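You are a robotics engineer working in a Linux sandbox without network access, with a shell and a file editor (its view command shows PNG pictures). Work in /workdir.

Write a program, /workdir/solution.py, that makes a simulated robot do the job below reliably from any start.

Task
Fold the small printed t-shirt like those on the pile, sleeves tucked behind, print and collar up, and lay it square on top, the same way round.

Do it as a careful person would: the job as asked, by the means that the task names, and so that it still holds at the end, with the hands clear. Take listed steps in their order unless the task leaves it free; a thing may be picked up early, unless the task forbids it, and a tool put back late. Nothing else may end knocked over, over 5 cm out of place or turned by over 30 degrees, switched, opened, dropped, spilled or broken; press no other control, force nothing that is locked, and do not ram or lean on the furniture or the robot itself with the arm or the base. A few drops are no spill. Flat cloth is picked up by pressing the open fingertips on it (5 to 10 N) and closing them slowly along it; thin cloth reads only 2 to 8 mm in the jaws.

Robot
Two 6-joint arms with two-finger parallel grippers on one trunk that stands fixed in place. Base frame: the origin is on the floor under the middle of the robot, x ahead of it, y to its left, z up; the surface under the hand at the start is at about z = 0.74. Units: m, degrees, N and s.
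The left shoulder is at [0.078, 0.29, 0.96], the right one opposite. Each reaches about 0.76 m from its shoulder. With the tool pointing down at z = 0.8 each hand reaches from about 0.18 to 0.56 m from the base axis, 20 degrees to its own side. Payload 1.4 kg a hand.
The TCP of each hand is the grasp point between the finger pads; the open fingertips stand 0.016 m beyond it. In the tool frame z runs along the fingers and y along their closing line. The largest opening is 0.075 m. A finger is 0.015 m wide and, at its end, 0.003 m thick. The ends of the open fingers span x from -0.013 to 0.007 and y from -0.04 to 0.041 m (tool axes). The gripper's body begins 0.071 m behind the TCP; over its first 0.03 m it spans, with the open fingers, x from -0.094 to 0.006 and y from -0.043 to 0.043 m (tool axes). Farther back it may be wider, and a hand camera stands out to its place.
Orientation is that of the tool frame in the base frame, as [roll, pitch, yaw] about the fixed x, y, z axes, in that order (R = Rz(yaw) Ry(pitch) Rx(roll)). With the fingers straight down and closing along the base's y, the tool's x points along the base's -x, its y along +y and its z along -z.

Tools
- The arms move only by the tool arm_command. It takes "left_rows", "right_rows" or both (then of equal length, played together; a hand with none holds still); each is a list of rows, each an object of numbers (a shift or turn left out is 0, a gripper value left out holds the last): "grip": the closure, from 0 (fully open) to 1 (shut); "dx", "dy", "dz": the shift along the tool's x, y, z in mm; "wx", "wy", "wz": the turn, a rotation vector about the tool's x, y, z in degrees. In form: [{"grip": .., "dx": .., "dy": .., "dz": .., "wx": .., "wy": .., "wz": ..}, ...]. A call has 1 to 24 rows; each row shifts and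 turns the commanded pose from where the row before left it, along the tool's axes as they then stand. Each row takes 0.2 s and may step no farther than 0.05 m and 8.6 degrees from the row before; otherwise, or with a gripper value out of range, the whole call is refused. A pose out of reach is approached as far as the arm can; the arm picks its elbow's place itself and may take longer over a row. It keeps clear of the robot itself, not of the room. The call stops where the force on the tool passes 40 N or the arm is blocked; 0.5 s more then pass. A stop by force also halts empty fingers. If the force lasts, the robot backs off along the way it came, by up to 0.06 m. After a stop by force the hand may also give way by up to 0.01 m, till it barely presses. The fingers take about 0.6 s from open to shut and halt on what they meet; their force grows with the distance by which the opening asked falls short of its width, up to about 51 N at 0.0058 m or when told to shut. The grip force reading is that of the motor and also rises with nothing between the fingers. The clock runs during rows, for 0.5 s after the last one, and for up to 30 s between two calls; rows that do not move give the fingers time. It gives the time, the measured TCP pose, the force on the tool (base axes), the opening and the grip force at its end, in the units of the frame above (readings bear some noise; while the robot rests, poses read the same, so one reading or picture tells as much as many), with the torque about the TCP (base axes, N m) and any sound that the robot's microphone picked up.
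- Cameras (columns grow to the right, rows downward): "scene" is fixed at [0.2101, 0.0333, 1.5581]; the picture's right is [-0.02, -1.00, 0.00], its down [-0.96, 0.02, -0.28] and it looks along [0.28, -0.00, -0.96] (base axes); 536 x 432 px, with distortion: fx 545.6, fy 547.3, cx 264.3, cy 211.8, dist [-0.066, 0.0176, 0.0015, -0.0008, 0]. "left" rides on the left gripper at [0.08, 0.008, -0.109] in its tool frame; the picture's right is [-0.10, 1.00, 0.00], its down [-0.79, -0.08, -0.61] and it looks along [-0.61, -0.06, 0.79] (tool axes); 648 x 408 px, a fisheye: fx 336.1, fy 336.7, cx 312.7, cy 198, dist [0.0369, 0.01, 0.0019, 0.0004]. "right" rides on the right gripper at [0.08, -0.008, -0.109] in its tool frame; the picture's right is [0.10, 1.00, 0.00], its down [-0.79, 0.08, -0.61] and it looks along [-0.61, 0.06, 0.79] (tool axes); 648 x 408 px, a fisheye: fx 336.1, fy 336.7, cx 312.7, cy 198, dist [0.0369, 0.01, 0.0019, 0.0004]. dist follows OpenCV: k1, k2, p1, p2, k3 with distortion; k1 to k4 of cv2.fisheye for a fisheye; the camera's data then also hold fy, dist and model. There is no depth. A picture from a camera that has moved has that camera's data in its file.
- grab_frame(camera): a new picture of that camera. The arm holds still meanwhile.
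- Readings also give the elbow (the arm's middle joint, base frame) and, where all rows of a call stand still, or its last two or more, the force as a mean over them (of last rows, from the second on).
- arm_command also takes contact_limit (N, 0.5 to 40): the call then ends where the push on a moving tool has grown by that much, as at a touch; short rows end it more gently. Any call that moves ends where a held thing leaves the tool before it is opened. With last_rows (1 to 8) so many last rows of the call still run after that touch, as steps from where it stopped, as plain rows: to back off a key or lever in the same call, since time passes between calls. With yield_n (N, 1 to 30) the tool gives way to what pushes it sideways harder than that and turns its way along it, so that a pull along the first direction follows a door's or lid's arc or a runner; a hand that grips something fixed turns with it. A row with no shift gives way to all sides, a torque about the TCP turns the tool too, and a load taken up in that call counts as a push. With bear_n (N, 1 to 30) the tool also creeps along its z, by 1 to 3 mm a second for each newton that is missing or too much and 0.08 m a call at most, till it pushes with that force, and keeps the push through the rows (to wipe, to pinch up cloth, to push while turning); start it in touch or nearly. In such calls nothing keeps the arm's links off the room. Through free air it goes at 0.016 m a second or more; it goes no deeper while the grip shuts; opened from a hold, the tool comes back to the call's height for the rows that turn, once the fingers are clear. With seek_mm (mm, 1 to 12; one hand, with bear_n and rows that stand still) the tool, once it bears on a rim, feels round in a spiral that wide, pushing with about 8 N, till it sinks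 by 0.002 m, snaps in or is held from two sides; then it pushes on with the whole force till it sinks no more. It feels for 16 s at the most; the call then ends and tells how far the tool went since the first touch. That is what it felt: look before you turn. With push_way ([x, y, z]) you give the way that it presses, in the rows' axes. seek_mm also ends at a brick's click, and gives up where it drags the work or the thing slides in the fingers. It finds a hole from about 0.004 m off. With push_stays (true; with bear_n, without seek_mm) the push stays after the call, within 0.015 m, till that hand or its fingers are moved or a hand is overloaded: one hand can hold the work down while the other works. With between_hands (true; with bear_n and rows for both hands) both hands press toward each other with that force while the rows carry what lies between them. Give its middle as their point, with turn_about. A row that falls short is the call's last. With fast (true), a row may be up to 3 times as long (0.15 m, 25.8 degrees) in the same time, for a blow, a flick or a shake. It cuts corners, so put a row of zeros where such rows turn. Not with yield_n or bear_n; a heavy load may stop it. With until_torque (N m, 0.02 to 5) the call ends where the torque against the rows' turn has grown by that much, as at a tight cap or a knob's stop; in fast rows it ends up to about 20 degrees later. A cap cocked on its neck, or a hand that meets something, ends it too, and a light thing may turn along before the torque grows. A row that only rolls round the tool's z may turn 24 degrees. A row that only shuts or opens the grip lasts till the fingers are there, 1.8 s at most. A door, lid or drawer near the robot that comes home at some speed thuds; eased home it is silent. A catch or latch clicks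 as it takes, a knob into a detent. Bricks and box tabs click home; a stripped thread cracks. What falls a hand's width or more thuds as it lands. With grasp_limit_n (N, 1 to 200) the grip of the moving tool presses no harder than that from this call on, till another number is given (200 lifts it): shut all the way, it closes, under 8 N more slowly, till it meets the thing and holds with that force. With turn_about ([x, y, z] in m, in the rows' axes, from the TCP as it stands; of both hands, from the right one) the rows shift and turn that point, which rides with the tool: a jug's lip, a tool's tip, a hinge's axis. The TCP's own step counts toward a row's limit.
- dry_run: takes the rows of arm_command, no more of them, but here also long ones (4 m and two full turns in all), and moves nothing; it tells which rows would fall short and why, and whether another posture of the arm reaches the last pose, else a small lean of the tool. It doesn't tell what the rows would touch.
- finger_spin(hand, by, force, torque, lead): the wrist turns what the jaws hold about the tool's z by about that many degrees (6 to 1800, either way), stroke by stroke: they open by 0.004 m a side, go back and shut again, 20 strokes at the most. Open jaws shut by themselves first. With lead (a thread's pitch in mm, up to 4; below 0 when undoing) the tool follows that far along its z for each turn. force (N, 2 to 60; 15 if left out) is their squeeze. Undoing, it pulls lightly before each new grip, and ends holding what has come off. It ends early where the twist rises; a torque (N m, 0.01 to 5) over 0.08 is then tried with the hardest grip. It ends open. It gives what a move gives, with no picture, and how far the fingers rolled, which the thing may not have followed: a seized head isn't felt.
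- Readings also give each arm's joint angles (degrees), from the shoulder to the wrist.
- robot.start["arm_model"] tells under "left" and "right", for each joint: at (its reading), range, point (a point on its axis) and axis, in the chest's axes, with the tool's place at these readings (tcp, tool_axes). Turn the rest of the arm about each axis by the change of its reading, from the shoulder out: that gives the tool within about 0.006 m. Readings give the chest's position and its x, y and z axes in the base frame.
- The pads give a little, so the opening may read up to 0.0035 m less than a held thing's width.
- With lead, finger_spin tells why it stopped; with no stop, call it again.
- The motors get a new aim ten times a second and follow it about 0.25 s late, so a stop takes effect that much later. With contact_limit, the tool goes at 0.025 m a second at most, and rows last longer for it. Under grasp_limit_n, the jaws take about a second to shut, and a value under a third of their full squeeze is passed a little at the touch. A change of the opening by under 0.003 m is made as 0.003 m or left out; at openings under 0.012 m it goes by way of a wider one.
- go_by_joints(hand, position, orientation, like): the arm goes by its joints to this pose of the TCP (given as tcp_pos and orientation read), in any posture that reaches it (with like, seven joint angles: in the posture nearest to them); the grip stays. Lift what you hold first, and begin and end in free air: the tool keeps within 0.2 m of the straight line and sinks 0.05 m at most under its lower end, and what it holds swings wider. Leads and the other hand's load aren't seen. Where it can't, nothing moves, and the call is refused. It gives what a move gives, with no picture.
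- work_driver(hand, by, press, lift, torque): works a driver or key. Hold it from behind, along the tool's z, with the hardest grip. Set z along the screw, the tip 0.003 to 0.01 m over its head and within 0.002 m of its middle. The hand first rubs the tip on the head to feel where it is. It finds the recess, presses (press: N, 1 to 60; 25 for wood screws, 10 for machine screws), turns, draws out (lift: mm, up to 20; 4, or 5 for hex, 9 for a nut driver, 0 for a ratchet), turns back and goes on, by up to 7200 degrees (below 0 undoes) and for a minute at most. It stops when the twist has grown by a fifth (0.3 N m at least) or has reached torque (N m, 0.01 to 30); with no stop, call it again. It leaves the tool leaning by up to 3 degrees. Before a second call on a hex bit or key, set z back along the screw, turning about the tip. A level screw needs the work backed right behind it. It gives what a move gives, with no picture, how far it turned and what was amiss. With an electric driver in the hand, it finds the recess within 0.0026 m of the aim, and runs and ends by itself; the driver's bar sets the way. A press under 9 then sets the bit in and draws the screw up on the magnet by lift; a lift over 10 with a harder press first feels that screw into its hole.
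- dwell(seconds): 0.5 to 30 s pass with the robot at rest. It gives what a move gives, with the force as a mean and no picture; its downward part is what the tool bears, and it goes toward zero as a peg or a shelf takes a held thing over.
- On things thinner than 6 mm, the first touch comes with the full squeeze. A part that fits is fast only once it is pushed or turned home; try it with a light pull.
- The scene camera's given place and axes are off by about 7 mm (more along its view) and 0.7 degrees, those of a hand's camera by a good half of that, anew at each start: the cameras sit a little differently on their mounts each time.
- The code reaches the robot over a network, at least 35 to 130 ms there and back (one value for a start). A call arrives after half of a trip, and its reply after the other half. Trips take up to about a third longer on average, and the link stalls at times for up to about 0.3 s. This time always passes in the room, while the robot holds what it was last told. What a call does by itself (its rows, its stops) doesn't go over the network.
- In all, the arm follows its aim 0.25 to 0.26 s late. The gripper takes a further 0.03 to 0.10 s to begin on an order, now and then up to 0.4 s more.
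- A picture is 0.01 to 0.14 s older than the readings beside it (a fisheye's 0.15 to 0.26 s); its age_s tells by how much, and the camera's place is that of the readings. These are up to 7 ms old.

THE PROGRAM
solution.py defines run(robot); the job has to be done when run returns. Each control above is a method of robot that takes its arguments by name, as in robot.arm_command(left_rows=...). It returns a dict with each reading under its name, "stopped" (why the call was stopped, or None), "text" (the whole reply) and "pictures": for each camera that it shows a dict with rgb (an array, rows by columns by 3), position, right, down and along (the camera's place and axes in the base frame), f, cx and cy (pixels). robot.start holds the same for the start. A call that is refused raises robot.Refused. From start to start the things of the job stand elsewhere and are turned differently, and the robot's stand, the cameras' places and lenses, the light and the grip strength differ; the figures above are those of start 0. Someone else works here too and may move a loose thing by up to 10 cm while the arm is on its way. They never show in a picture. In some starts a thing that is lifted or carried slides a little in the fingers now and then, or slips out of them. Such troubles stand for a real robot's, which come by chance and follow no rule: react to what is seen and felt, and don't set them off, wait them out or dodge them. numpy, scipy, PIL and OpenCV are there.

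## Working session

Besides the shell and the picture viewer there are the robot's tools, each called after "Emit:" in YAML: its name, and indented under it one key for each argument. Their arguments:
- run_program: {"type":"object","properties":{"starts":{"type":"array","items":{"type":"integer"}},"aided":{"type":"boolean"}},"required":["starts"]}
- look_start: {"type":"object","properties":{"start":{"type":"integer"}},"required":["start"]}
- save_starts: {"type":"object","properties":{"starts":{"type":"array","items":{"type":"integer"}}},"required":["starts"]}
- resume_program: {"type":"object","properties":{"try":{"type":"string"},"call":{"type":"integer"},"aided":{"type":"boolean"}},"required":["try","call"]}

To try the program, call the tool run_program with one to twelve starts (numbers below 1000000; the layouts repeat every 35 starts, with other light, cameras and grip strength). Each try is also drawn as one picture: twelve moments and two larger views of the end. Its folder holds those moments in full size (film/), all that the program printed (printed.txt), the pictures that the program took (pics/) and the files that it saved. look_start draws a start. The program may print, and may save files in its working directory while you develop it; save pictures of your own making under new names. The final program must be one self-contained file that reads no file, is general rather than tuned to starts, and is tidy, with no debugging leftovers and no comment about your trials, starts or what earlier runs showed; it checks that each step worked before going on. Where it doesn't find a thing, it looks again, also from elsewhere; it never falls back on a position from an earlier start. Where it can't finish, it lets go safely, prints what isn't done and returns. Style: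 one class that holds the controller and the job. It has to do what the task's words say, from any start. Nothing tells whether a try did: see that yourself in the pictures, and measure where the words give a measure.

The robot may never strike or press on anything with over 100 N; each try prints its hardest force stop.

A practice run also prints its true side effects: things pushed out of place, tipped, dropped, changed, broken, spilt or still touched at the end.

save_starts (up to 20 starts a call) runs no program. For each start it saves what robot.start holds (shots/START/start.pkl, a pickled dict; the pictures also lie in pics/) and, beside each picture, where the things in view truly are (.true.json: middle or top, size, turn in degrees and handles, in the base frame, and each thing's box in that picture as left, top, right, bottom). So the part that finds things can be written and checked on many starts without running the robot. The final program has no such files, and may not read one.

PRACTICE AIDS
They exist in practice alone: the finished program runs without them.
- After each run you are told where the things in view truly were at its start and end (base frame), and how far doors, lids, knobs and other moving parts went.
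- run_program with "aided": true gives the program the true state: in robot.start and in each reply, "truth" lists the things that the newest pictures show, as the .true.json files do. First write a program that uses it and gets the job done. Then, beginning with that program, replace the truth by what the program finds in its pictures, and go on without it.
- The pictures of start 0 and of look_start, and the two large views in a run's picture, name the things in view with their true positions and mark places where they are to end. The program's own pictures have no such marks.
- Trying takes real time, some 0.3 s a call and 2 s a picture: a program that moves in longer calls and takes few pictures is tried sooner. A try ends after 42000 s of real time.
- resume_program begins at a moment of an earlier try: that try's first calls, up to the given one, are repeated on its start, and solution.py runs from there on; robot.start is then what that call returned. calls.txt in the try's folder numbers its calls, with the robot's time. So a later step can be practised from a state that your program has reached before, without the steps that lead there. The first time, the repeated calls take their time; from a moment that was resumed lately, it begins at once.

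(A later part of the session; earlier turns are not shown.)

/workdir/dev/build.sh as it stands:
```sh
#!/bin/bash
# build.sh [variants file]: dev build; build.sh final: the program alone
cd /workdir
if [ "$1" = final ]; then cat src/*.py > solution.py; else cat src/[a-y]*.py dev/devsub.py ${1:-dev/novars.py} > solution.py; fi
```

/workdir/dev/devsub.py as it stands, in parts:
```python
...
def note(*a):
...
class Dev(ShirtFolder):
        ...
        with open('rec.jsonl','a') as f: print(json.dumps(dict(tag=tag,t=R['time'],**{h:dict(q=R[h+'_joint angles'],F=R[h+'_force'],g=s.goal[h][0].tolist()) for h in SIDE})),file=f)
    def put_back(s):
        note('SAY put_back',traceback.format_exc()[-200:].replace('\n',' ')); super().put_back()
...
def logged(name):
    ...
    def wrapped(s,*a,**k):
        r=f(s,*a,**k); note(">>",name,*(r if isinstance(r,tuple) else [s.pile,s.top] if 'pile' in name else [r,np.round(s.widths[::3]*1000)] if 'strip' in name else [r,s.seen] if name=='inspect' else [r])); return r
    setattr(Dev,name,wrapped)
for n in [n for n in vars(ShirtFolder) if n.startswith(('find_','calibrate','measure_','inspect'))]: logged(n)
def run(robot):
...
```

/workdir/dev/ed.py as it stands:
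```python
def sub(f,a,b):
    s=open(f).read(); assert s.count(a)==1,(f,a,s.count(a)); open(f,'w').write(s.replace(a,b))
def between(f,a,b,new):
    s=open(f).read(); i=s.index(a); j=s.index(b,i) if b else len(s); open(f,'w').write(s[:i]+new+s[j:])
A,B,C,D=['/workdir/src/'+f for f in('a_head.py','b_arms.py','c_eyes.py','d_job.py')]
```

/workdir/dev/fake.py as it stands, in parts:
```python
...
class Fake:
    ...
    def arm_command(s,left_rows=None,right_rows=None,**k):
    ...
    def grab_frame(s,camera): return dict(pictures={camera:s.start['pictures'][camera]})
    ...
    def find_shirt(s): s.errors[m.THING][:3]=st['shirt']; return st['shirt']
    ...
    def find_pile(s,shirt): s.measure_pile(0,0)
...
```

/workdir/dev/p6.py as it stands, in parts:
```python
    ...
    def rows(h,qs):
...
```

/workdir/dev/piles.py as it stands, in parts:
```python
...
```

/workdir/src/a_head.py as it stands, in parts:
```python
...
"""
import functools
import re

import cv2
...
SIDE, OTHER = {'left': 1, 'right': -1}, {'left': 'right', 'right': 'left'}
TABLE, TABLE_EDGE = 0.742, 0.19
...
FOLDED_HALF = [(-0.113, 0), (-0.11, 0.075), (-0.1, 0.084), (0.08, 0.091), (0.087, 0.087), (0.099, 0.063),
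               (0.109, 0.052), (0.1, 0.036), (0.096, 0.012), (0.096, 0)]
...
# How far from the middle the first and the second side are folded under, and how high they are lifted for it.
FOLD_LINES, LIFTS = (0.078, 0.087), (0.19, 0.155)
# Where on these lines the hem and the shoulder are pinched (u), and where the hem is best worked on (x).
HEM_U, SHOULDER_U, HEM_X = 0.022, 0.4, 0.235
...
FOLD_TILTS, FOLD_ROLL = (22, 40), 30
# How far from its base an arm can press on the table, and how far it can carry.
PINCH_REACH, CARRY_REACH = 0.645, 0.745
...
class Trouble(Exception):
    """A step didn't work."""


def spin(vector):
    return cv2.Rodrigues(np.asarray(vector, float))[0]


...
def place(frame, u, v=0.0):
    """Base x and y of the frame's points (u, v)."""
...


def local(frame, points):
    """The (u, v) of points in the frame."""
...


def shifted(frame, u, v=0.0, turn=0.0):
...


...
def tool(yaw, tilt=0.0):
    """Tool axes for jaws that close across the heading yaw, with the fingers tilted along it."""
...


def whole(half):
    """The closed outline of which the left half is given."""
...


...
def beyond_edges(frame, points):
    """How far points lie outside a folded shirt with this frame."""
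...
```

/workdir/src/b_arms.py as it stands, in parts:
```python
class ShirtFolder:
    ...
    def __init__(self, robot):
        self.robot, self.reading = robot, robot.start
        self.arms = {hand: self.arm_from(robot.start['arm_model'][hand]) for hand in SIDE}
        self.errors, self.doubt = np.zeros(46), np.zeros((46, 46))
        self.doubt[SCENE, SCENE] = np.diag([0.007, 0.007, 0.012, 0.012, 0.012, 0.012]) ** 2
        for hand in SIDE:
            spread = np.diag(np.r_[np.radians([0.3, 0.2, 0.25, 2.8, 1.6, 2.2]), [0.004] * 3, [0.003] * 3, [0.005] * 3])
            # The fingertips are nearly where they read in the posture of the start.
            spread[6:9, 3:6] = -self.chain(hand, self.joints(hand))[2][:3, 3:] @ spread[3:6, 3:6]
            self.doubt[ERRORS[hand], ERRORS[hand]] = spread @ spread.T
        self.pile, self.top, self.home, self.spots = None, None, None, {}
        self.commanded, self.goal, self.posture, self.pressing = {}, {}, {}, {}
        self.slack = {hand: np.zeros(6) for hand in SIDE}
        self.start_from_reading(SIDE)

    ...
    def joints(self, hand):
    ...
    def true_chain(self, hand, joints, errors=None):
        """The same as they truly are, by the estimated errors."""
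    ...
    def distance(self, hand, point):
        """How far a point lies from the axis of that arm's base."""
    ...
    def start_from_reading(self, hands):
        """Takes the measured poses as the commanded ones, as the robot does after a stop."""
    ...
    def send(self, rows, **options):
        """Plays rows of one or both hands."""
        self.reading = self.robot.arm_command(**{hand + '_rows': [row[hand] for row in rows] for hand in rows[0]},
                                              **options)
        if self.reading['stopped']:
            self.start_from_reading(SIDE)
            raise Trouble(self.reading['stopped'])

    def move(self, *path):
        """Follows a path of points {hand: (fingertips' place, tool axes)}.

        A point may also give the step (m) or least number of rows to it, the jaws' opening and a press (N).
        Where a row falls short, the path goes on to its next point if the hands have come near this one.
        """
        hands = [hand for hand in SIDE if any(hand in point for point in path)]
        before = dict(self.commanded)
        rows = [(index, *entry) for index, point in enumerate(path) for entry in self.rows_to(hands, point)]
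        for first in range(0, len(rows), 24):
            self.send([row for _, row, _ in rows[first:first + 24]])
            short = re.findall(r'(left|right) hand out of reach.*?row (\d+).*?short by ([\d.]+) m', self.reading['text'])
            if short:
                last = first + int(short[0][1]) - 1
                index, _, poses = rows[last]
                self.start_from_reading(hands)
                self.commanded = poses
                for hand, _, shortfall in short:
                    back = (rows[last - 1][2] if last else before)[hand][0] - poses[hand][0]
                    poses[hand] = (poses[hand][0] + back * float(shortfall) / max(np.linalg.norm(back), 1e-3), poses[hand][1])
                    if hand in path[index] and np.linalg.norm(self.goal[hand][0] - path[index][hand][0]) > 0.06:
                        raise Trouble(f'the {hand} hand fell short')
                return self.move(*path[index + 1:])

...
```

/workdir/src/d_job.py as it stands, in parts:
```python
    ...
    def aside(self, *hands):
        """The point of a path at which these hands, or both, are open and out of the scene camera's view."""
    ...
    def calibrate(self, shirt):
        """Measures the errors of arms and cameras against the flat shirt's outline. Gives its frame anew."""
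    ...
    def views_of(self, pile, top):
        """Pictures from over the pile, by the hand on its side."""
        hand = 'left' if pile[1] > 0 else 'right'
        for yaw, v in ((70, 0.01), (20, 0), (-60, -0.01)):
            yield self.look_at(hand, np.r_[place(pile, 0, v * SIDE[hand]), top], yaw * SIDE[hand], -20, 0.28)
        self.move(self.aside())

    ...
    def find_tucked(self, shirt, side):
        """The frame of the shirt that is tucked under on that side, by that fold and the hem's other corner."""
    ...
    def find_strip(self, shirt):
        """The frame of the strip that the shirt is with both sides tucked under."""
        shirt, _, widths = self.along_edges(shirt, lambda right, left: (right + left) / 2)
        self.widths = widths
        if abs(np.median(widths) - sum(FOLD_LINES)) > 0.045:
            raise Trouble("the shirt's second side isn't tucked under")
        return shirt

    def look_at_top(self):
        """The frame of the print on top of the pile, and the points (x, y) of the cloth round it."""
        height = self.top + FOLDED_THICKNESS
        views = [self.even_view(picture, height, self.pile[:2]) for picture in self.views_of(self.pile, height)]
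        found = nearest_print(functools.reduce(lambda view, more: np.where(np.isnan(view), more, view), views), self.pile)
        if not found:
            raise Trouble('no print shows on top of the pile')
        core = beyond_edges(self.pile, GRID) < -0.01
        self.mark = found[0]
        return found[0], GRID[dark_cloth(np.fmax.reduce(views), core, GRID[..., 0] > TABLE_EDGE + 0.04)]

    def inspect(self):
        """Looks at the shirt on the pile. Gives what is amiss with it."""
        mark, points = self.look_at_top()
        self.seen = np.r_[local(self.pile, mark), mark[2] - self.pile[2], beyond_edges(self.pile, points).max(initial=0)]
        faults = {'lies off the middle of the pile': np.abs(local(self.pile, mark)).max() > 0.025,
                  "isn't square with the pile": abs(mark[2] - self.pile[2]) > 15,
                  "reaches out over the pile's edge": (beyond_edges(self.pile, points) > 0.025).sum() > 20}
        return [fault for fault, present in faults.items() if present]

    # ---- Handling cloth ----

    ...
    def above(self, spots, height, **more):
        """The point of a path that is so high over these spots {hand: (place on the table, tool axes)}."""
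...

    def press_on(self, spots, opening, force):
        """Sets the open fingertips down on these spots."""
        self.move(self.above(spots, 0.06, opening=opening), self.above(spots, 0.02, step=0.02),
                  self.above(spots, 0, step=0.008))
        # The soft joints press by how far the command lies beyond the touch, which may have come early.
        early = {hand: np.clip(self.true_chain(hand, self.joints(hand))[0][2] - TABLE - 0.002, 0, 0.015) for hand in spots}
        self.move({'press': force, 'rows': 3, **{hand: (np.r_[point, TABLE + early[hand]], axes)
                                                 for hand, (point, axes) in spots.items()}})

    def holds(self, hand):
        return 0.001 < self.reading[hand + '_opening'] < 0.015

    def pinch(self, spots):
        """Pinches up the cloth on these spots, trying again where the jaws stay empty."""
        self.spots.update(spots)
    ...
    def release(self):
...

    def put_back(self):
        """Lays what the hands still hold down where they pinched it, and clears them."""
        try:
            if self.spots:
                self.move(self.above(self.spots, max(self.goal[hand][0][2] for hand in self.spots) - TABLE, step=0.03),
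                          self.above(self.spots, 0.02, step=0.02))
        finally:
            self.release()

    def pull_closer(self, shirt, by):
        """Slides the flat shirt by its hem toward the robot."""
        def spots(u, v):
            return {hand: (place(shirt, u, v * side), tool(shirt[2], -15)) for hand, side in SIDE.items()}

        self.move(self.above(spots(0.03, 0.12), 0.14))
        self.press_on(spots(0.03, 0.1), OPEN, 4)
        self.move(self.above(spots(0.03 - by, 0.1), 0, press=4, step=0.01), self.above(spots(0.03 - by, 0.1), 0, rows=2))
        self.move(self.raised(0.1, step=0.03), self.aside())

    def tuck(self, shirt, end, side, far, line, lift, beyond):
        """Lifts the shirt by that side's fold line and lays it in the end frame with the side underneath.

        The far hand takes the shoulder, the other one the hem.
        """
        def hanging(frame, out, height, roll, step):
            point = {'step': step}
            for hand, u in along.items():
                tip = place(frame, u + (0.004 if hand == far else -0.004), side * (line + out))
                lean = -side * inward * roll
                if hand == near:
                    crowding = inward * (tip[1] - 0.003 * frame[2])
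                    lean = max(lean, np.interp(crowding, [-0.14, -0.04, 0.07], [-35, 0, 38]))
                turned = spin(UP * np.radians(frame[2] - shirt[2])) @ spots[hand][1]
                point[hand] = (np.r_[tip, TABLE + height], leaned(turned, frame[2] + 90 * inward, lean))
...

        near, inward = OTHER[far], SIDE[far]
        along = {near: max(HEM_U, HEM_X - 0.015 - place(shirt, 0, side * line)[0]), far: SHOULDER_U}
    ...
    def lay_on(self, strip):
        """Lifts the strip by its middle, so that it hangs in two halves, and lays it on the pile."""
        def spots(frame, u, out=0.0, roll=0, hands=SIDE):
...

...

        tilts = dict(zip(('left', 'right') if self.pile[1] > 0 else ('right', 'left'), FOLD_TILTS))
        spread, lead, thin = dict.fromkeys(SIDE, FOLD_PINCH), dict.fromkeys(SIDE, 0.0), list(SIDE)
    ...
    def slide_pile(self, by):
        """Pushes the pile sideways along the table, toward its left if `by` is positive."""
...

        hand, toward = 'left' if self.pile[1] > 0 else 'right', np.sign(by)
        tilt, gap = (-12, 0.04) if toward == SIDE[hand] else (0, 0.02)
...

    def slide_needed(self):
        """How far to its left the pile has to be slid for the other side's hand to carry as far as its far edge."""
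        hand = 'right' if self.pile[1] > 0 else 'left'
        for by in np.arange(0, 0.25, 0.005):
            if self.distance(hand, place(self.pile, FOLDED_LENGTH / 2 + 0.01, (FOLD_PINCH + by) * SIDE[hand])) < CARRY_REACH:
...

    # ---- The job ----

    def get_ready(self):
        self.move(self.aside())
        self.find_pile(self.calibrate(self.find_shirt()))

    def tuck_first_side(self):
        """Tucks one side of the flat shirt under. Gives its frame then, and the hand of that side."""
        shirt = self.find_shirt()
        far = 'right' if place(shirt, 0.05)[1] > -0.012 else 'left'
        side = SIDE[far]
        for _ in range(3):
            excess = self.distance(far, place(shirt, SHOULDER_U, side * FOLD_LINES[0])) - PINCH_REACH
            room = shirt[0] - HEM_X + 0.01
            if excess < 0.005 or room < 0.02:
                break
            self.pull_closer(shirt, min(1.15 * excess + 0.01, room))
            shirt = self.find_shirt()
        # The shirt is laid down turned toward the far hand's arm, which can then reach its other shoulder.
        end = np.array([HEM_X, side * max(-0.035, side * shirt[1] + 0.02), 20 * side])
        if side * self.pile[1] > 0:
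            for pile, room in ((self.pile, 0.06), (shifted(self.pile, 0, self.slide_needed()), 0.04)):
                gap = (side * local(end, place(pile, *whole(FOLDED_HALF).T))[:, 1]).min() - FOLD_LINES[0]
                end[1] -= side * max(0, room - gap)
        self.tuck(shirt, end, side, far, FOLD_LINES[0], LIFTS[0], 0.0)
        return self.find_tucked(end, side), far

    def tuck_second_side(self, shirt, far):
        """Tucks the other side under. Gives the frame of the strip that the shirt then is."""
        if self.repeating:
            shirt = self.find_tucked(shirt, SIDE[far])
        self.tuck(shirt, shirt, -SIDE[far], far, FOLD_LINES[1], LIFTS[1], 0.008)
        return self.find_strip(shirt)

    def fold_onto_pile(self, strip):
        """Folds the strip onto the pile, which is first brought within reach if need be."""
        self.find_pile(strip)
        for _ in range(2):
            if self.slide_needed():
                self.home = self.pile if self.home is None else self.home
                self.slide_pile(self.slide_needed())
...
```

View /workdir/dev/sheet.png

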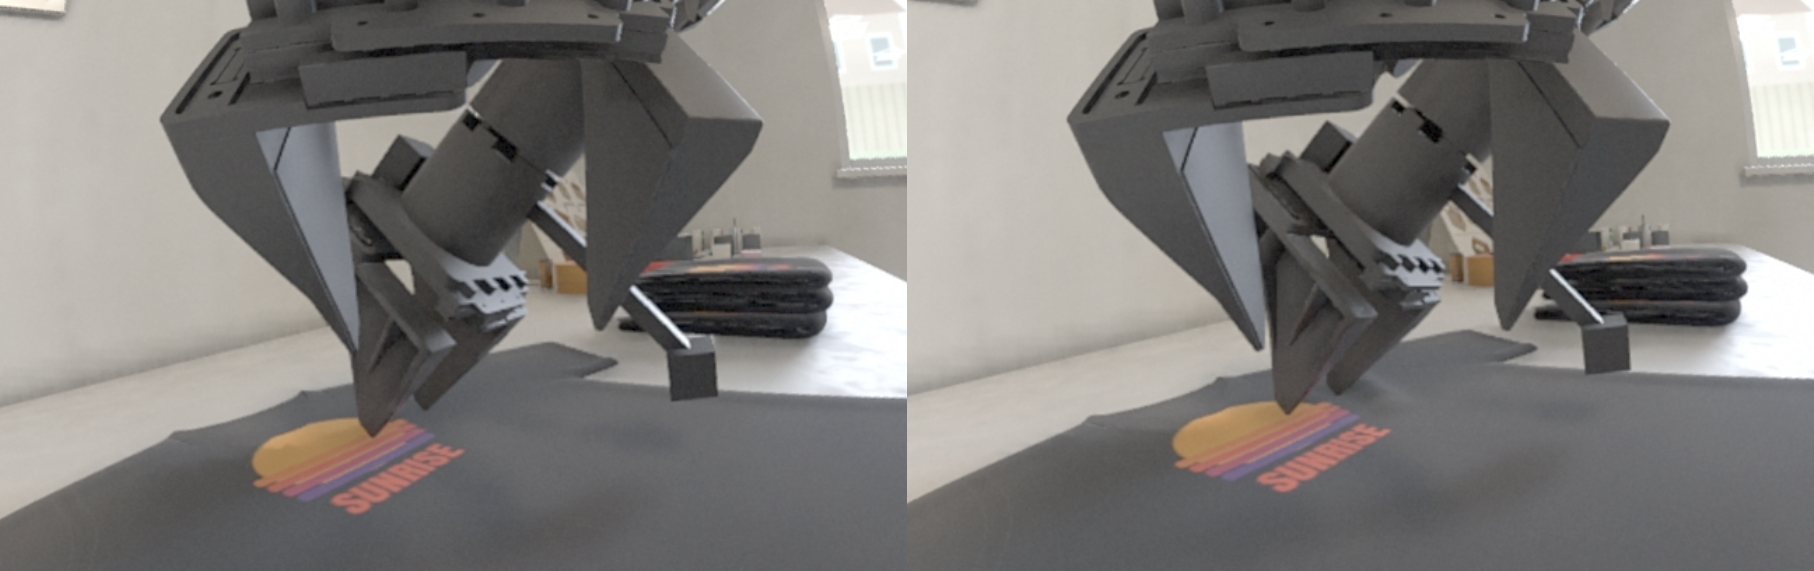

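```bash
cd /workdir; python3 - <<'E'
exec(open('/workdir/dev/ed.py').read())
sub(A,'import functools\n','import contextlib\nimport functools\n')
sub(A,'FOLD_LINES, LIFTS = (0.078, 0.087),','FOLD_LINES, LIFTS = (0.086, 0.079),')
sub(A,'''# How far from its base''','''# How far above the pile's top the folded shirt is patted down, and how hard.
PAT_LEVEL, PAT_FORCE = 0.014, 4
# How far from its base''')
sub(A,'''    """A step didn't work."""
''','''    """A step didn't work."""


class Blocked(Trouble):
    """An arm couldn't follow its rows."""
''')
sub(B,'''        self.pile, self.top, self.home, self.spots = None, None, None, {}
''','''        # The shirt's frame and the hand that takes its shoulders; the pile's frame, its top and where it belongs.
        self.shirt, self.far, self.pile, self.top, self.home = None, None, None, None, None
        self.spots = {}
''')
between(B,'''        self.reading = self.robot.arm_command(''','''    def move(''','''        try:
            self.reading = self.robot.arm_command(**{hand + '_rows': [row[hand] for row in rows] for hand in rows[0]},
                                                  **options)
            stopped = self.reading['stopped']
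        except self.robot.Refused as refusal:
            stopped = str(refusal)
        if stopped:
            self.start_from_reading(SIDE)
            raise (Blocked if 'blocked' in stopped else Trouble)(stopped)

''')
sub(D,'''        self.widths = widths
''','')
sub(D,'''        self.mark = found[0]
''','')
between(D,'    def inspect(self):','    # ---- Handling cloth','')
between(D,'    def press_on(self','    def holds(','''    def press_on(self, spots, opening, force):
        """Sets the open fingertips down on these spots."""
        self.move(self.above(spots, 0.06, opening=opening), self.above(spots, 0.02, step=0.02))
        with contextlib.suppress(Blocked):
            self.move(self.above(spots, 0, step=0.01))
        # The soft joints press by how far the command lies beyond the touch, which may have come early.
        for press in (force, 0.7 * force):
            touch = {hand: (np.r_[point, max(TABLE, self.true_chain(hand, self.joints(hand))[0][2] - 0.002)], axes)
                     for hand, (point, axes) in spots.items()}
            with contextlib.suppress(Blocked):
                return self.move(dict(touch, press=press, rows=2))
        raise Trouble("the fingertips don't get down on the cloth")

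''')
between(D,'    def put_back(self','    def pull_closer(','''    def put_back(self):
        """Lays what the hands still hold down where they pinched it, and clears them."""
        if self.spots:
            height = max(self.goal[hand][0][2] for hand in self.spots) - TABLE
            with contextlib.suppress(Trouble):
                self.move(self.above(self.spots, height, step=0.03), self.above(self.spots, 0.02, step=0.02))
        for _ in range(2):
            with contextlib.suppress(Trouble):
                return self.release()

''')
between(D,'    # ---- The job ----',None,'''    # ---- The job ----

    def find_things(self):
        self.move(self.aside())
        self.find_pile(self.calibrate(self.find_shirt()))

    def tuck_first_side(self):
        shirt = self.find_shirt()
        self.far = 'right' if place(shirt, 0.05)[1] > -0.012 else 'left'
        side = SIDE[self.far]
        for _ in range(3):
            excess = self.distance(self.far, place(shirt, SHOULDER_U, side * FOLD_LINES[0])) - PINCH_REACH
            room = shirt[0] - HEM_X + 0.01
            if excess < 0.005 or room < 0.02:
                break
            self.pull_closer(shirt, min(1.15 * excess + 0.01, room))
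            shirt = self.find_shirt()
        # The shirt is laid down turned toward the far hand's arm, which can then reach its other shoulder.
        end = np.array([HEM_X, side * max(-0.035, side * shirt[1] + 0.02), 20 * side])
        if side * self.pile[1] > 0:
            for pile, room in ((self.pile, 0.06), (shifted(self.pile, 0, self.slide_needed()), 0.04)):
                gap = (side * local(end, place(pile, *whole(FOLDED_HALF).T))[:, 1]).min() - FOLD_LINES[0]
                end[1] -= side * max(0, room - gap)
        self.tuck(shirt, end, side, FOLD_LINES[0], LIFTS[0], 0.0)
        self.shirt = self.find_tucked(end, side)

    def tuck_second_side(self):
        shirt = self.find_tucked(self.shirt, SIDE[self.far])
        self.tuck(shirt, shirt, -SIDE[self.far], FOLD_LINES[1], LIFTS[1], 0.008)
        self.shirt = self.find_strip(shirt)

    def fold_onto_pile(self):
        """Folds the strip onto the pile, which is first brought within reach if need be."""
        self.find_pile(self.shirt)
        for _ in range(2):
            if self.slide_needed():
                self.home = self.pile if self.home is None else self.home
                self.slide_pile(self.slide_needed())
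                self.find_pile(self.shirt)
        self.lay_on(self.find_strip(self.shirt))

    def pat_flat(self):
        """Pats the shirt on the pile down, from the fold to the collar."""
        def at(u, v, height, **more):
            return dict({self.pile_hand(): (np.r_[place(self.pile, u, v), self.top + height], tool(self.pile[2]))}, **more)

        self.move(at(0, 0, 0.12, opening=0.045))
        for u, v in itertools.product((-0.08, -0.037, 0.006, 0.05), (-0.045, 0.045)):
            self.move(at(u, v, 0.065), at(u, v, PAT_LEVEL + 0.006, step=0.025), at(u, v, PAT_LEVEL, press=PAT_FORCE, rows=2),
                      at(u, v, PAT_LEVEL + 0.006, rows=2), at(u, v, 0.07, step=0.03))
        self.move(at(0, 0, 0.12))

    def check_shirt(self):
        mark, points = self.look_at_top()
        if np.abs(local(self.pile, mark)).max() > 0.03 or abs(mark[2] - self.pile[2]) > 20:
            raise Trouble("the shirt doesn't lie square on the pile")
        if (beyond_edges(self.pile, points) > 0.025).sum() > 20:
            raise Trouble("the shirt reaches out over the pile's edge")

    def slide_pile_home(self):
        """Slides the pile back to where it stood, and follows it by the print on its top."""
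        if self.home is None:
            return
        offset = self.look_at_top()[0][:2] - self.pile[:2]
        for _ in range(3):
            by = local(self.pile, self.home)[1]
            self.slide_pile(by + 0.006 * np.sign(by))
            self.pile[:2] = self.look_at_top()[0][:2] - offset
            if abs(local(self.pile, self.home)[1]) < 0.025:
                return
        raise Trouble("the pile doesn't slide back")

    def attempt(self, step):
        """Does a step; where that goes wrong, lets go and does it once more. Tells whether it worked."""
        for _ in range(2):
            try:
                step()
                return True
            except Trouble as trouble:
                print(f"Trouble in '{title(step)}': {trouble}")
                self.put_back()
        return False

    def run(self):
        steps = [self.find_things, self.tuck_first_side, self.tuck_second_side, self.fold_onto_pile, self.pat_flat,
                 self.check_shirt]
        undone = list(itertools.dropwhile(self.attempt, steps))
        if not self.attempt(self.slide_pile_home):
            undone.append(self.slide_pile_home)
        print('Not done: ' + ', '.join(map(title, undone)) if undone else 'The shirt lies folded on the pile.')
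''')
sub(A,'import functools\n','import functools\nimport itertools\n')
sub(A,'def spin(vector):','''def title(step):
    return step.__name__.replace('_', ' ')


def spin(vector):''')
sub(D,'def tuck(self, shirt, end, side, far, line, lift, beyond):','def tuck(self, shirt, end, side, line, lift, beyond):')
sub(D,'near, inward = OTHER[far], SIDE[far]','far, near, inward = self.far, OTHER[self.far], SIDE[self.far]')
sub(D,'''        tilts = dict(zip(('left', 'right') if self.pile[1] > 0 else ('right', 'left'), FOLD_TILTS))''','''        tilts = dict(zip((self.pile_hand(), OTHER[self.pile_hand()]), FOLD_TILTS))''')
sub(D,'''hand, toward = 'left' if self.pile[1] > 0 else 'right', np.sign(by)''','''hand, toward = self.pile_hand(), np.sign(by)''')
sub(D,'''        hand = 'right' if self.pile[1] > 0 else 'left'
''','''        hand = OTHER[self.pile_hand()]
''')
sub(D,'''        hand = 'left' if pile[1] > 0 else 'right'
''','''        hand = hand_for(pile)
''')
sub(C,'''hand = 'left' if target[1] > 0 else 'right\'''','''hand = hand_for(target)''')
s=open(D).read().replace('self.pile_hand()','hand_for(self.pile)'); open(D,'w').write(s)
sub(A,'def leaned(','''def hand_for(point):
    """The hand on that point's side."""
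    return 'left' if point[1] > 0 else 'right'


def leaned(''')
E
python3 - <<'E'
exec(open('/workdir/dev/ed.py').read())
f='/workdir/dev/devsub.py'
sub(f,'''    def put_back(s):''','''    widths=np.zeros(1)
    def along_edges(s,*a):
        r=super().along_edges(*a); s.widths=r[2]; return r
    def look_at_top(s):
        m,p=super().look_at_top(); note('>> inspect',np.r_[local(s.pile,m),m[2]-s.pile[2],beyond_edges(s.pile,p).max(initial=0)]); return m,p
    def pat_flat(s):
        s.topz('before'); super().pat_flat(); s.topz('after')
    def topz(s,tag):
        T=[t for t in s.robot.grab_frame(camera='right').get('truth',[]) if t['name'].startswith('small')]
        with open('views.jsonl','a') as f: print(json.dumps(dict(tag='topz',name='right',truth=T)),file=f)
        if T: note('TOP',tag,round(1000*(T[0]['top_z']-0.802)),round(1000*(T[0]['centre'][2]-0.802)))
    def put_back(s):''')
sub(f,"[r,s.seen] if name=='inspect' else ","")
sub(f,"if n.startswith(('find_','calibrate','measure_','inspect'))]","if n.startswith(('find_','calibrate','measure_')) and n!='find_things']")
E
cat dev/fake_more.py; cat > dev/v5.py <<'E'
VARS={n:{'PAT_LEVEL':0.018,'PAT_FORCE':2} for n in (19,16,27,31,24,6)}
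E
dev/build.sh dev/v5.py; OMP_NUM_THREADS=1 TURN=45 python3 dev/fake.py 2>&1 | tail -40
```

```text
slide=D.slide_pile
def slide2(s,by): st['pile']=np.array([9.,9,0]); slide(s,by); st['pile']=s.pile; W.append('slide%.0f'%(1000*by))
D.slide_pile=slide2
if os.environ.get('ERR'):
    carry=D.carry
    def carry2(s,*p):
        carry(s,*p)
        if sys._getframe(1).f_code.co_name=='lay_on':
            Rz=m.spin(m.UP*np.radians(s.pile[2])); W.append(' '.join('%s(%d %d %d)q%d'%(h[0],*np.degrees(Rz.T@m.unspin(s.true_chain(h,s.posture[h])[1]@s.goal[h][1].T)),np.degrees(s.posture[h][5])) for h in m.SIDE))
    D.carry=carry2
The shirt lies folded on the pile.
The shirt lies folded on the pile.
The shirt lies folded on the pile.
The shirt lies folded on the pile.
The shirt lies folded on the pile.
0 cpu 6 sim 218.6 slide60; slide-66
1 cpu 6 sim 160.9 lay_on@116 body5
2 cpu 6 sim 172.5 pull19
3 cpu 5 sim 173.9 pull37
4 cpu 6 sim 161.5 
5 cpu 6 sim 157.0 
6 cpu 9 sim 219.4 slide40; lay_on@137 body4; slide-46
7 cpu 6 sim 164.8 lay_on@118 body-17; release@122 arm-4,body2,turn46
8 cpu 8 sim 227.6 slide175; slide-181
9 cpu 6 sim 155.6 lay_on@110 body-0; release@115 body2
10 cpu 8 sim 235.9 pull34; slide135; slide-141
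11 cpu 8 sim 219.7 slide65; slide-71
12 cpu 6 sim 163.1 
13 cpu 7 sim 173.3 pull22
14 cpu 8 sim 239.8 pull74; slide150; slide-156
15 cpu 8 sim 162.3 
16 cpu 8 sim 227.0 pull39; slide30; slide-36
17 cpu 7 sim 167.2 pull21
18 cpu 6 sim 161.9 lay_on@116 body-23; release@121 body-11
19 cpu 9 sim 234.1 pull25; slide145; slide-151
20 cpu 9 sim 238.1 pull41; slide155; slide-161
21 cpu 6 sim 163.8 lay_on@118 body-13; release@122 body2
22 cpu 9 sim 234.8 pull75; slide85; slide-91
23 cpu 7 sim 218.7 slide45; slide-51
24 cpu 5 sim 162.4 lay_on@117 body1; release@121 body1
25 cpu 8 sim 231.9 pull62; slide55; slide-61
26 cpu 6 sim 163.8 lay_on@118 body-4; release@122 body-2
27 cpu 6 sim 162.1 
28 cpu 6 sim 157.5 lay_on@111 body-21; release@116 body1
29 cpu 6 sim 162.3 lay_on@118 body-2; release@122 body-2
30 cpu 6 sim 163.2 
31 cpu 7 sim 173.7 pull33
32 cpu 6 sim 163.6 lay_on@118 body-0; release@122 body2
33 cpu 8 sim 221.7 slide95; slide-101
34 cpu 6 sim 164.2 lay_on@118 body-1; release@123 body3
```

Emit:
run_program:
  starts: [22,57,19,16,27,31,17,30,24,6,7,8]
  aided: true

```text
start 22: the program ran to its end; ended at 275 s after 140 calls; force stops 0; side effects: none; picture: runs/021_start22/film.png
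truly, at the start (base frame, m): small printed t-shirt middle [0.535, 0.067, 0.742], its own corners (two of the hem, then the upper outer ends) [[0.305, 0.235, 0.742], [0.302, -0.098, 0.742], [0.648, -0.186, 0.743], [0.652, 0.318, 0.743]], the middle of its top edge [0.738, 0.066, 0.742], 100% lying open; folded printed t-shirt middle [0.472, -0.33, 0.792], turned -94.0 degrees; folded printed t-shirt middle [0.475, -0.339, 0.771], turned -93.0 degrees; folded printed t-shirt middle [0.48, -0.336, 0.75], turned -96.0 degrees
truly, at the end (base frame, m): small printed t-shirt middle [0.46, -0.321, 0.817], its own corners (two of the hem, then the upper outer ends) [[0.512, -0.308, 0.806], [0.547, -0.339, 0.811], [0.492, -0.332, 0.812], [0.506, -0.313, 0.818]], the middle of its top edge [0.559, -0.362, 0.811], 26% lying open; folded printed t-shirt middle [0.477, -0.331, 0.792], turned -94.0 degrees; folded printed t-shirt middle [0.48, -0.334, 0.771], turned -94.0 degrees; folded printed t-shirt middle [0.483, -0.334, 0.75], turned -94.0 degrees; banded t-shirt roll middle [0.472, -0.548, 0.76], turned -89.0 degrees
truly, parts that move: brown carton left bottom flap turns from 90 (shut) to 0 (open) degrees: 0 at the start, 0 to 0 on the way, 0 at the end; brown carton left wall turns from 90 (shut) to 0 (open) degrees: 2 at the start, 2 to 2 on the way, 2 at the end; brown carton front bottom flap turns from 90 (shut) to 0 (open) degrees: 0 at the start, 0 to 0 on the way, 0 at the end; brown carton left top flap turns from 90 (shut) to 0 (open) degrees: 0 at the start, 0 to 0 on the way, 0 at the end; brown carton front top flap turns from 90 (shut) to 0 (open) degrees: 0 at the start, 0 to 0 on the way, 0 at the end
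The shirt lies folded on the pile.

start 57: the program ran to its end; ended at 283 s after 138 calls; force stops 0; side effects: none; picture: runs/021_start57/film.png
truly, at the start (base frame, m): small printed t-shirt middle [0.535, 0.067, 0.742], its own corners (two of the hem, then the upper outer ends) [[0.305, 0.235, 0.742], [0.302, -0.098, 0.742], [0.648, -0.186, 0.743], [0.652, 0.318, 0.743]], the middle of its top edge [0.738, 0.066, 0.742], 100% lying open; folded printed t-shirt middle [0.472, -0.33, 0.792], turned -94.0 degrees; folded printed t-shirt middle [0.475, -0.339, 0.771], turned -93.0 degrees; folded printed t-shirt middle [0.48, -0.336, 0.75], turned -96.0 degrees
truly, at the end (base frame, m): small printed t-shirt middle [0.459, -0.322, 0.818], its own corners (two of the hem, then the upper outer ends) [[0.545, -0.3, 0.807], [0.543, -0.326, 0.808], [0.494, -0.335, 0.834], [0.51, -0.316, 0.815]], the middle of its top edge [0.571, -0.345, 0.816], 25% lying open; folded printed t-shirt middle [0.476, -0.33, 0.792], turned -94.0 degrees; folded printed t-shirt middle [0.479, -0.335, 0.771], turned -94.0 degrees; folded printed t-shirt middle [0.482, -0.335, 0.75], turned -94.0 degrees; banded t-shirt roll middle [0.472, -0.548, 0.76], turned -89.0 degrees
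truly, parts that move: brown carton left bottom flap turns from 90 (shut) to 0 (open) degrees: 0 at the start, 0 to 0 on the way, 0 at the end; brown carton left wall turns from 90 (shut) to 0 (open) degrees: 2 at the start, 2 to 2 on the way, 2 at the end; brown carton front bottom flap turns from 90 (shut) to 0 (open) degrees: 0 at the start, 0 to 0 on the way, 0 at the end; brown carton left top flap turns from 90 (shut) to 0 (open) degrees: 0 at the start, 0 to 0 on the way, 0 at the end; brown carton front top flap turns from 90 (shut) to 0 (open) degrees: 0 at the start, 0 to 0 on the way, 0 at the end
The shirt lies folded on the pile.

start 19: the program ran to its end; ended at 277 s after 138 calls; force stops 0; side effects: none; picture: runs/021_start19/film.png
truly, at the start (base frame, m): small printed t-shirt middle [0.522, -0.001, 0.742], its own corners (two of the hem, then the upper outer ends) [[0.3, 0.178, 0.742], [0.282, -0.155, 0.742], [0.623, -0.26, 0.743], [0.651, 0.244, 0.743]], the middle of its top edge [0.725, -0.013, 0.742], 100% lying open; folded printed t-shirt middle [0.371, -0.412, 0.792], turned -107.0 degrees; folded printed t-shirt middle [0.371, -0.423, 0.771], turned -106.0 degrees; folded printed t-shirt middle [0.378, -0.417, 0.75], turned -108.0 degrees
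truly, at the end (base frame, m): small printed t-shirt middle [0.362, -0.407, 0.817], its own corners (two of the hem, then the upper outer ends) [[0.437, -0.439, 0.816], [0.421, -0.489, 0.807], [0.407, -0.409, 0.82], [0.425, -0.422, 0.811]], the middle of its top edge [0.474, -0.438, 0.815], 27% lying open; folded printed t-shirt middle [0.378, -0.415, 0.792], turned -107.0 degrees; folded printed t-shirt middle [0.38, -0.419, 0.771], turned -108.0 degrees; folded printed t-shirt middle [0.383, -0.419, 0.75], turned -107.0 degrees; banded t-shirt roll middle [0.472, -0.648, 0.76], turned -89.0 degrees
truly, parts that move: brown carton left bottom flap turns from 90 (shut) to 0 (open) degrees: 0 at the start, 0 to 0 on the way, 0 at the end; brown carton front bottom flap turns from 90 (shut) to 0 (open) degrees: 0 at the start, 0 to 0 on the way, 0 at the end; brown carton left wall turns from 90 (shut) to 0 (open) degrees: 2 at the start, 2 to 2 on the way, 2 at the end; brown carton left top flap turns from 90 (shut) to 0 (open) degrees: 0 at the start, 0 to 0 on the way, 0 at the end
The shirt lies folded on the pile.

start 16: the program ran to its end; ended at 259 s after 136 calls; force stops 0; side effects: none; picture: runs/021_start16/film.png
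truly, at the start (base frame, m): small printed t-shirt middle [0.503, 0.041, 0.742], its own corners (two of the hem, then the upper outer ends) [[0.263, 0.196, 0.742], [0.28, -0.137, 0.742], [0.63, -0.205, 0.743], [0.605, 0.299, 0.743]], the middle of its top edge [0.706, 0.052, 0.742], 100% lying open; folded printed t-shirt middle [0.351, -0.365, 0.792], turned -99.0 degrees; folded printed t-shirt middle [0.353, -0.378, 0.771], turned -98.0 degrees; folded printed t-shirt middle [0.359, -0.374, 0.75], turned -101.0 degrees
truly, at the end (base frame, m): small printed t-shirt middle [0.345, -0.358, 0.818], its own corners (two of the hem, then the upper outer ends) [[0.41, -0.357, 0.805], [0.407, -0.43, 0.814], [0.383, -0.377, 0.827], [0.409, -0.38, 0.811]], the middle of its top edge [0.436, -0.369, 0.804], 27% lying open; folded printed t-shirt middle [0.354, -0.365, 0.792], turned -100.0 degrees; folded printed t-shirt middle [0.356, -0.377, 0.771], turned -98.0 degrees; folded printed t-shirt middle [0.361, -0.378, 0.75], turned -100.0 degrees; banded t-shirt roll middle [0.422, -0.598, 0.76], turned -89.0 degrees
truly, parts that move: brown carton left bottom flap turns from 90 (shut) to 0 (open) degrees: 0 at the start, 0 to 0 on the way, 0 at the end; brown carton front bottom flap turns from 90 (shut) to 0 (open) degrees: 0 at the start, 0 to 0 on the way, 0 at the end; brown carton left wall turns from 90 (shut) to 0 (open) degrees: 2 at the start, 2 to 2 on the way, 2 at the end; brown carton left top flap turns from 90 (shut) to 0 (open) degrees: 0 at the start, 0 to 0 on the way, 0 at the end; brown carton front top flap turns from 90 (shut) to 0 (open) degrees: 0 at the start, 0 to 0 on the way, 0 at the end
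The shirt lies folded on the pile.

start 27: the program ran to its end; ended at 196 s after 105 calls; force stops 0; side effects: none; picture: runs/021_start27/film.png
truly, at the start (base frame, m): small printed t-shirt middle [0.441, 0.072, 0.742], its own corners (two of the hem, then the upper outer ends) [[0.217, 0.249, 0.742], [0.202, -0.084, 0.742], [0.544, -0.186, 0.743], [0.567, 0.319, 0.743]], the middle of its top edge [0.644, 0.063, 0.742], 100% lying open; folded printed t-shirt middle [0.366, -0.329, 0.792], turned -88.0 degrees; folded printed t-shirt middle [0.372, -0.334, 0.771], turned -87.0 degrees; folded printed t-shirt middle [0.377, -0.329, 0.75], turned -89.0 degrees
truly, at the end (base frame, m): small printed t-shirt middle [0.359, -0.333, 0.817], its own corners (two of the hem, then the upper outer ends) [[0.432, -0.306, 0.808], [0.45, -0.382, 0.806], [0.399, -0.345, 0.823], [0.401, -0.328, 0.814]], the middle of its top edge [0.468, -0.337, 0.804], 27% lying open; folded printed t-shirt middle [0.366, -0.329, 0.792], turned -88.0 degrees; folded printed t-shirt middle [0.372, -0.334, 0.771], turned -87.0 degrees; folded printed t-shirt middle [0.377, -0.329, 0.75], turned -89.0 degrees; banded t-shirt roll middle [0.422, -0.548, 0.76], turned -89.0 degrees; brown carton left bottom flap middle [0.43, -0.73, 0.748], turned to 0.0 degrees (shut 90.0, open 0.0)
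truly, parts that move: brown carton left bottom flap turns from 90 (shut) to 0 (open) degrees: 0 at the start, 0 to 0 on the way, 0 at the end; brown carton front bottom flap turns from 90 (shut) to 0 (open) degrees: 0 at the start, 0 to 0 on the way, 0 at the end; brown carton left wall turns from 90 (shut) to 0 (open) degrees: 2 at the start, 2 to 2 on the way, 2 at the end; brown carton left top flap turns from 90 (shut) to 0 (open) degrees: 0 at the start, 0 to 0 on the way, 0 at the end
The shirt lies folded on the pile.

start 31: the program ran to its end; ended at 202 s after 110 calls; force stops 0; side effects: none; picture: runs/021_start31/film.png
truly, at the start (base frame, m): small printed t-shirt middle [0.488, 0.083, 0.742], its own corners (two of the hem, then the upper outer ends) [[0.245, 0.231, 0.742], [0.27, -0.101, 0.742], [0.621, -0.16, 0.743], [0.583, 0.343, 0.743]], the middle of its top edge [0.69, 0.098, 0.742], 100% lying open; folded printed t-shirt middle [0.398, -0.325, 0.792], turned -91.0 degrees; folded printed t-shirt middle [0.402, -0.332, 0.771], turned -90.0 degrees; folded printed t-shirt middle [0.407, -0.328, 0.75], turned -93.0 degrees
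truly, at the end (base frame, m): small printed t-shirt middle [0.392, -0.323, 0.817], its own corners (two of the hem, then the upper outer ends) [[0.468, -0.331, 0.809], [0.484, -0.357, 0.811], [0.413, -0.313, 0.811], [0.482, -0.335, 0.821]], the middle of its top edge [0.486, -0.341, 0.804], 25% lying open; folded printed t-shirt middle [0.398, -0.325, 0.792], turned -91.0 degrees; folded printed t-shirt middle [0.402, -0.332, 0.771], turned -90.0 degrees; folded printed t-shirt middle [0.407, -0.328, 0.75], turned -93.0 degrees; banded t-shirt roll middle [0.472, -0.548, 0.76], turned -89.0 degrees
truly, parts that move: brown carton left bottom flap turns from 90 (shut) to 0 (open) degrees: 0 at the start, 0 to 0 on the way, 0 at the end; brown carton front bottom flap turns from 90 (shut) to 0 (open) degrees: 0 at the start, 0 to 0 on the way, 0 at the end; brown carton left wall turns from 90 (shut) to 0 (open) degrees: 2 at the start, 2 to 2 on the way, 2 at the end; brown carton left top flap turns from 90 (shut) to 0 (open) degrees: 0 at the start, 0 to 0 on the way, 0 at the end
The shirt lies folded on the pile.

start 17: the program ran to its end; ended at 180 s after 98 calls; force stops 0; side effects: none; picture: runs/021_start17/film.png
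truly, at the start (base frame, m): small printed t-shirt middle [0.477, 0.105, 0.742], its own corners (two of the hem, then the upper outer ends) [[0.253, 0.281, 0.742], [0.239, -0.051, 0.742], [0.579, -0.152, 0.743], [0.603, 0.352, 0.743]], the middle of its top edge [0.68, 0.096, 0.742], 100% lying open; folded printed t-shirt middle [0.415, -0.333, 0.792], turned -85.0 degrees; folded printed t-shirt middle [0.421, -0.336, 0.771], turned -84.0 degrees; folded printed t-shirt middle [0.426, -0.331, 0.75], turned -87.0 degrees
truly, at the end (base frame, m): small printed t-shirt middle [0.402, -0.327, 0.816], its own corners (two of the hem, then the upper outer ends) [[0.471, -0.291, 0.807], [0.496, -0.368, 0.815], [0.436, -0.322, 0.812], [0.469, -0.301, 0.803]], the middle of its top edge [0.51, -0.324, 0.804], 28% lying open; folded printed t-shirt middle [0.415, -0.333, 0.792], turned -85.0 degrees; folded printed t-shirt middle [0.421, -0.336, 0.771], turned -84.0 degrees; folded printed t-shirt middle [0.426, -0.331, 0.75], turned -87.0 degrees; banded t-shirt roll middle [0.472, -0.548, 0.76], turned -89.0 degrees
truly, parts that move: brown carton left bottom flap turns from 90 (shut) to 0 (open) degrees: 0 at the start, 0 to 0 on the way, 0 at the end; brown carton front bottom flap turns from 90 (shut) to 0 (open) degrees: 0 at the start, 0 to 0 on the way, 0 at the end; brown carton left wall turns from 90 (shut) to 0 (open) degrees: 2 at the start, 2 to 2 on the way, 2 at the end; brown carton left top flap turns from 90 (shut) to 0 (open) degrees: 0 at the start, 0 to 0 on the way, 0 at the end
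The shirt lies folded on the pile.

start 30: the program ran to its end; ended at 193 s after 103 calls; force stops 0; side effects: none; picture: runs/021_start30/film.png
truly, at the start (base frame, m): small printed t-shirt middle [0.438, 0.022, 0.742], its own corners (two of the hem, then the upper outer ends) [[0.231, 0.218, 0.742], [0.186, -0.112, 0.742], [0.518, -0.243, 0.743], [0.586, 0.257, 0.743]], the middle of its top edge [0.639, -0.005, 0.742], 100% lying open; folded printed t-shirt middle [0.374, -0.389, 0.792], turned -79.0 degrees; folded printed t-shirt middle [0.38, -0.39, 0.771], turned -78.0 degrees; folded printed t-shirt middle [0.384, -0.382, 0.75], turned -81.0 degrees
truly, at the end (base frame, m): small printed t-shirt middle [0.359, -0.39, 0.815], its own corners (two of the hem, then the upper outer ends) [[0.42, -0.371, 0.81], [0.457, -0.441, 0.809], [0.408, -0.384, 0.807], [0.442, -0.397, 0.807]], the middle of its top edge [0.477, -0.382, 0.804], 29% lying open; folded printed t-shirt middle [0.373, -0.389, 0.792], turned -79.0 degrees; folded printed t-shirt middle [0.38, -0.39, 0.771], turned -78.0 degrees; folded printed t-shirt middle [0.384, -0.382, 0.75], turned -81.0 degrees; banded t-shirt roll middle [0.422, -0.598, 0.76], turned -89.0 degrees
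truly, parts that move: brown carton left bottom flap turns from 90 (shut) to 0 (open) degrees: 0 at the start, 0 to 0 on the way, 0 at the end; brown carton front bottom flap turns from 90 (shut) to 0 (open) degrees: 0 at the start, 0 to 0 on the way, 0 at the end; brown carton left wall turns from 90 (shut) to 0 (open) degrees: 2 at the start, 2 to 2 on the way, 2 at the end; brown carton left top flap turns from 90 (shut) to 0 (open) degrees: 0 at the start, 0 to 0 on the way, 0 at the end
The shirt lies folded on the pile.

start 24: the program ran to its end; ended at 194 s after 103 calls; force stops 0; side effects: none; picture: runs/021_start24/film.png
truly, at the start (base frame, m): small printed t-shirt middle [0.476, 0.038, 0.742], its own corners (two of the hem, then the upper outer ends) [[0.267, 0.232, 0.742], [0.226, -0.098, 0.742], [0.558, -0.226, 0.743], [0.621, 0.274, 0.742]], the middle of its top edge [0.677, 0.013, 0.742], 100% lying open; folded printed t-shirt middle [0.301, -0.376, 0.792], turned -95.0 degrees; folded printed t-shirt middle [0.304, -0.387, 0.771], turned -94.0 degrees; folded printed t-shirt middle [0.31, -0.383, 0.75], turned -97.0 degrees
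truly, at the end (base frame, m): small printed t-shirt middle [0.282, -0.375, 0.816], its own corners (two of the hem, then the upper outer ends) [[0.359, -0.349, 0.808], [0.371, -0.432, 0.809], [0.312, -0.405, 0.811], [0.337, -0.365, 0.812]], the middle of its top edge [0.395, -0.392, 0.804], 27% lying open; folded printed t-shirt middle [0.301, -0.376, 0.792], turned -95.0 degrees; folded printed t-shirt middle [0.304, -0.387, 0.771], turned -94.0 degrees; folded printed t-shirt middle [0.31, -0.383, 0.75], turned -97.0 degrees; banded t-shirt roll middle [0.422, -0.598, 0.76], turned -89.0 degrees
truly, parts that move: brown carton left bottom flap turns from 90 (shut) to 0 (open) degrees: 0 at the start, 0 to 0 on the way, 0 at the end; brown carton front bottom flap turns from 90 (shut) to 0 (open) degrees: 0 at the start, 0 to 0 on the way, 0 at the end; brown carton left wall turns from 90 (shut) to 0 (open) degrees: 2 at the start, 2 to 2 on the way, 2 at the end
The shirt lies folded on the pile.

start 6: the program ran to its end; ended at 258 s after 131 calls; force stops 0; side effects: none; picture: runs/021_start6/film.png
truly, at the start (base frame, m): small printed t-shirt middle [0.481, 0.003, 0.742], its own corners (two of the hem, then the upper outer ends) [[0.251, 0.171, 0.742], [0.248, -0.162, 0.742], [0.594, -0.25, 0.743], [0.598, 0.254, 0.743]], the middle of its top edge [0.684, 0.002, 0.742], 100% lying open; folded printed t-shirt middle [0.334, -0.442, 0.792], turned -81.0 degrees; folded printed t-shirt middle [0.34, -0.443, 0.771], turned -80.0 degrees; folded printed t-shirt middle [0.345, -0.436, 0.75], turned -83.0 degrees
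truly, at the end (base frame, m): small printed t-shirt middle [0.319, -0.44, 0.815], its own corners (two of the hem, then the upper outer ends) [[0.388, -0.391, 0.807], [0.419, -0.485, 0.804], [0.369, -0.434, 0.817], [0.386, -0.402, 0.806]], the middle of its top edge [0.432, -0.441, 0.804], 29% lying open; folded printed t-shirt middle [0.335, -0.443, 0.792], turned -80.0 degrees; folded printed t-shirt middle [0.34, -0.442, 0.771], turned -78.0 degrees; folded printed t-shirt middle [0.345, -0.441, 0.75], turned -80.0 degrees; banded t-shirt roll middle [0.422, -0.648, 0.76], turned -89.0 degrees
truly, parts that move: brown carton left bottom flap turns from 90 (shut) to 0 (open) degrees: 0 at the start, 0 to 0 on the way, 0 at the end; brown carton front bottom flap turns from 90 (shut) to 0 (open) degrees: 0 at the start, 0 to 0 on the way, 0 at the end; brown carton left wall turns from 90 (shut) to 0 (open) degrees: 2 at the start, 2 to 2 on the way, 2 at the end; brown carton left top flap turns from 90 (shut) to 0 (open) degrees: 0 at the start, 0 to 0 on the way, 0 at the end; brown carton front top flap turns from 90 (shut) to 0 (open) degrees: 0 at the start, 0 to 0 on the way, 0 at the end
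The shirt lies folded on the pile.

start 7: the program ran to its end; ended at 201 s after 103 calls; force stops 0; side effects: none; picture: runs/021_start7/film.png
truly, at the start (base frame, m): small printed t-shirt middle [0.469, 0.03, 0.742], its own corners (two of the hem, then the upper outer ends) [[0.229, 0.185, 0.742], [0.246, -0.148, 0.742], [0.596, -0.216, 0.743], [0.571, 0.288, 0.743]], the middle of its top edge [0.672, 0.041, 0.742], 100% lying open; folded printed t-shirt middle [0.302, -0.384, 0.792], turned -78.0 degrees; folded printed t-shirt middle [0.309, -0.385, 0.771], turned -77.0 degrees; folded printed t-shirt middle [0.313, -0.378, 0.75], turned -79.0 degrees
truly, at the end (base frame, m): small printed t-shirt middle [0.289, -0.38, 0.816], its own corners (two of the hem, then the upper outer ends) [[0.382, -0.339, 0.812], [0.387, -0.423, 0.81], [0.334, -0.378, 0.819], [0.342, -0.347, 0.81]], the middle of its top edge [0.394, -0.349, 0.805], 27% lying open; folded printed t-shirt middle [0.302, -0.384, 0.792], turned -78.0 degrees; folded printed t-shirt middle [0.309, -0.385, 0.771], turned -77.0 degrees; folded printed t-shirt middle [0.313, -0.378, 0.75], turned -79.0 degrees; banded t-shirt roll middle [0.422, -0.598, 0.76], turned -89.0 degrees
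truly, parts that move: brown carton left bottom flap turns from 90 (shut) to 0 (open) degrees: 0 at the start, 0 to 0 on the way, 0 at the end; brown carton front bottom flap turns from 90 (shut) to 0 (open) degrees: 0 at the start, 0 to 0 on the way, 0 at the end; brown carton left wall turns from 90 (shut) to 0 (open) degrees: 2 at the start, 2 to 2 on the way, 2 at the end
The shirt lies folded on the pile.

start 8: the program ran to its end; ended at 271 s after 135 calls; force stops 0; side effects: none; picture: runs/021_start8/film.png
truly, at the start (base frame, m): small printed t-shirt middle [0.445, -0.07, 0.742], its own corners (two of the hem, then the upper outer ends) [[0.204, 0.082, 0.742], [0.225, -0.25, 0.742], [0.575, -0.314, 0.743], [0.544, 0.189, 0.743]], the middle of its top edge [0.648, -0.057, 0.742], 100% lying open; folded printed t-shirt middle [0.438, -0.482, 0.792], turned -88.0 degrees; folded printed t-shirt middle [0.445, -0.487, 0.771], turned -87.0 degrees; folded printed t-shirt middle [0.448, -0.483, 0.75], turned -90.0 degrees
truly, at the end (base frame, m): small printed t-shirt middle [0.428, -0.483, 0.815], its own corners (two of the hem, then the upper outer ends) [[0.507, -0.443, 0.812], [0.503, -0.482, 0.805], [0.497, -0.463, 0.808], [0.473, -0.467, 0.807]], the middle of its top edge [0.544, -0.508, 0.804], 29% lying open; folded printed t-shirt middle [0.443, -0.485, 0.792], turned -87.0 degrees; folded printed t-shirt middle [0.45, -0.483, 0.771], turned -87.0 degrees; folded printed t-shirt middle [0.453, -0.479, 0.75], turned -86.0 degrees; banded t-shirt roll middle [0.422, -0.698, 0.76], turned -89.0 degrees
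truly, parts that move: brown carton left bottom flap turns from 90 (shut) to 0 (open) degrees: 0 at the start, 0 to 0 on the way, 0 at the end; brown carton left wall turns from 90 (shut) to 0 (open) degrees: 2 at the start, 2 to 2 on the way, 2 at the end; brown carton front bottom flap turns from 90 (shut) to 0 (open) degrees: 0 at the start, 0 to 0 on the way, 0 at the end; brown carton left top flap turns from 90 (shut) to 0 (open) degrees: 0 at the start, 0 to 0 on the way, 0 at the end; brown carton front top flap turns from 90 (shut) to 0 (open) degrees: 0 at the start, 0 to 0 on the way, 0 at the end
The shirt lies folded on the pile.
```

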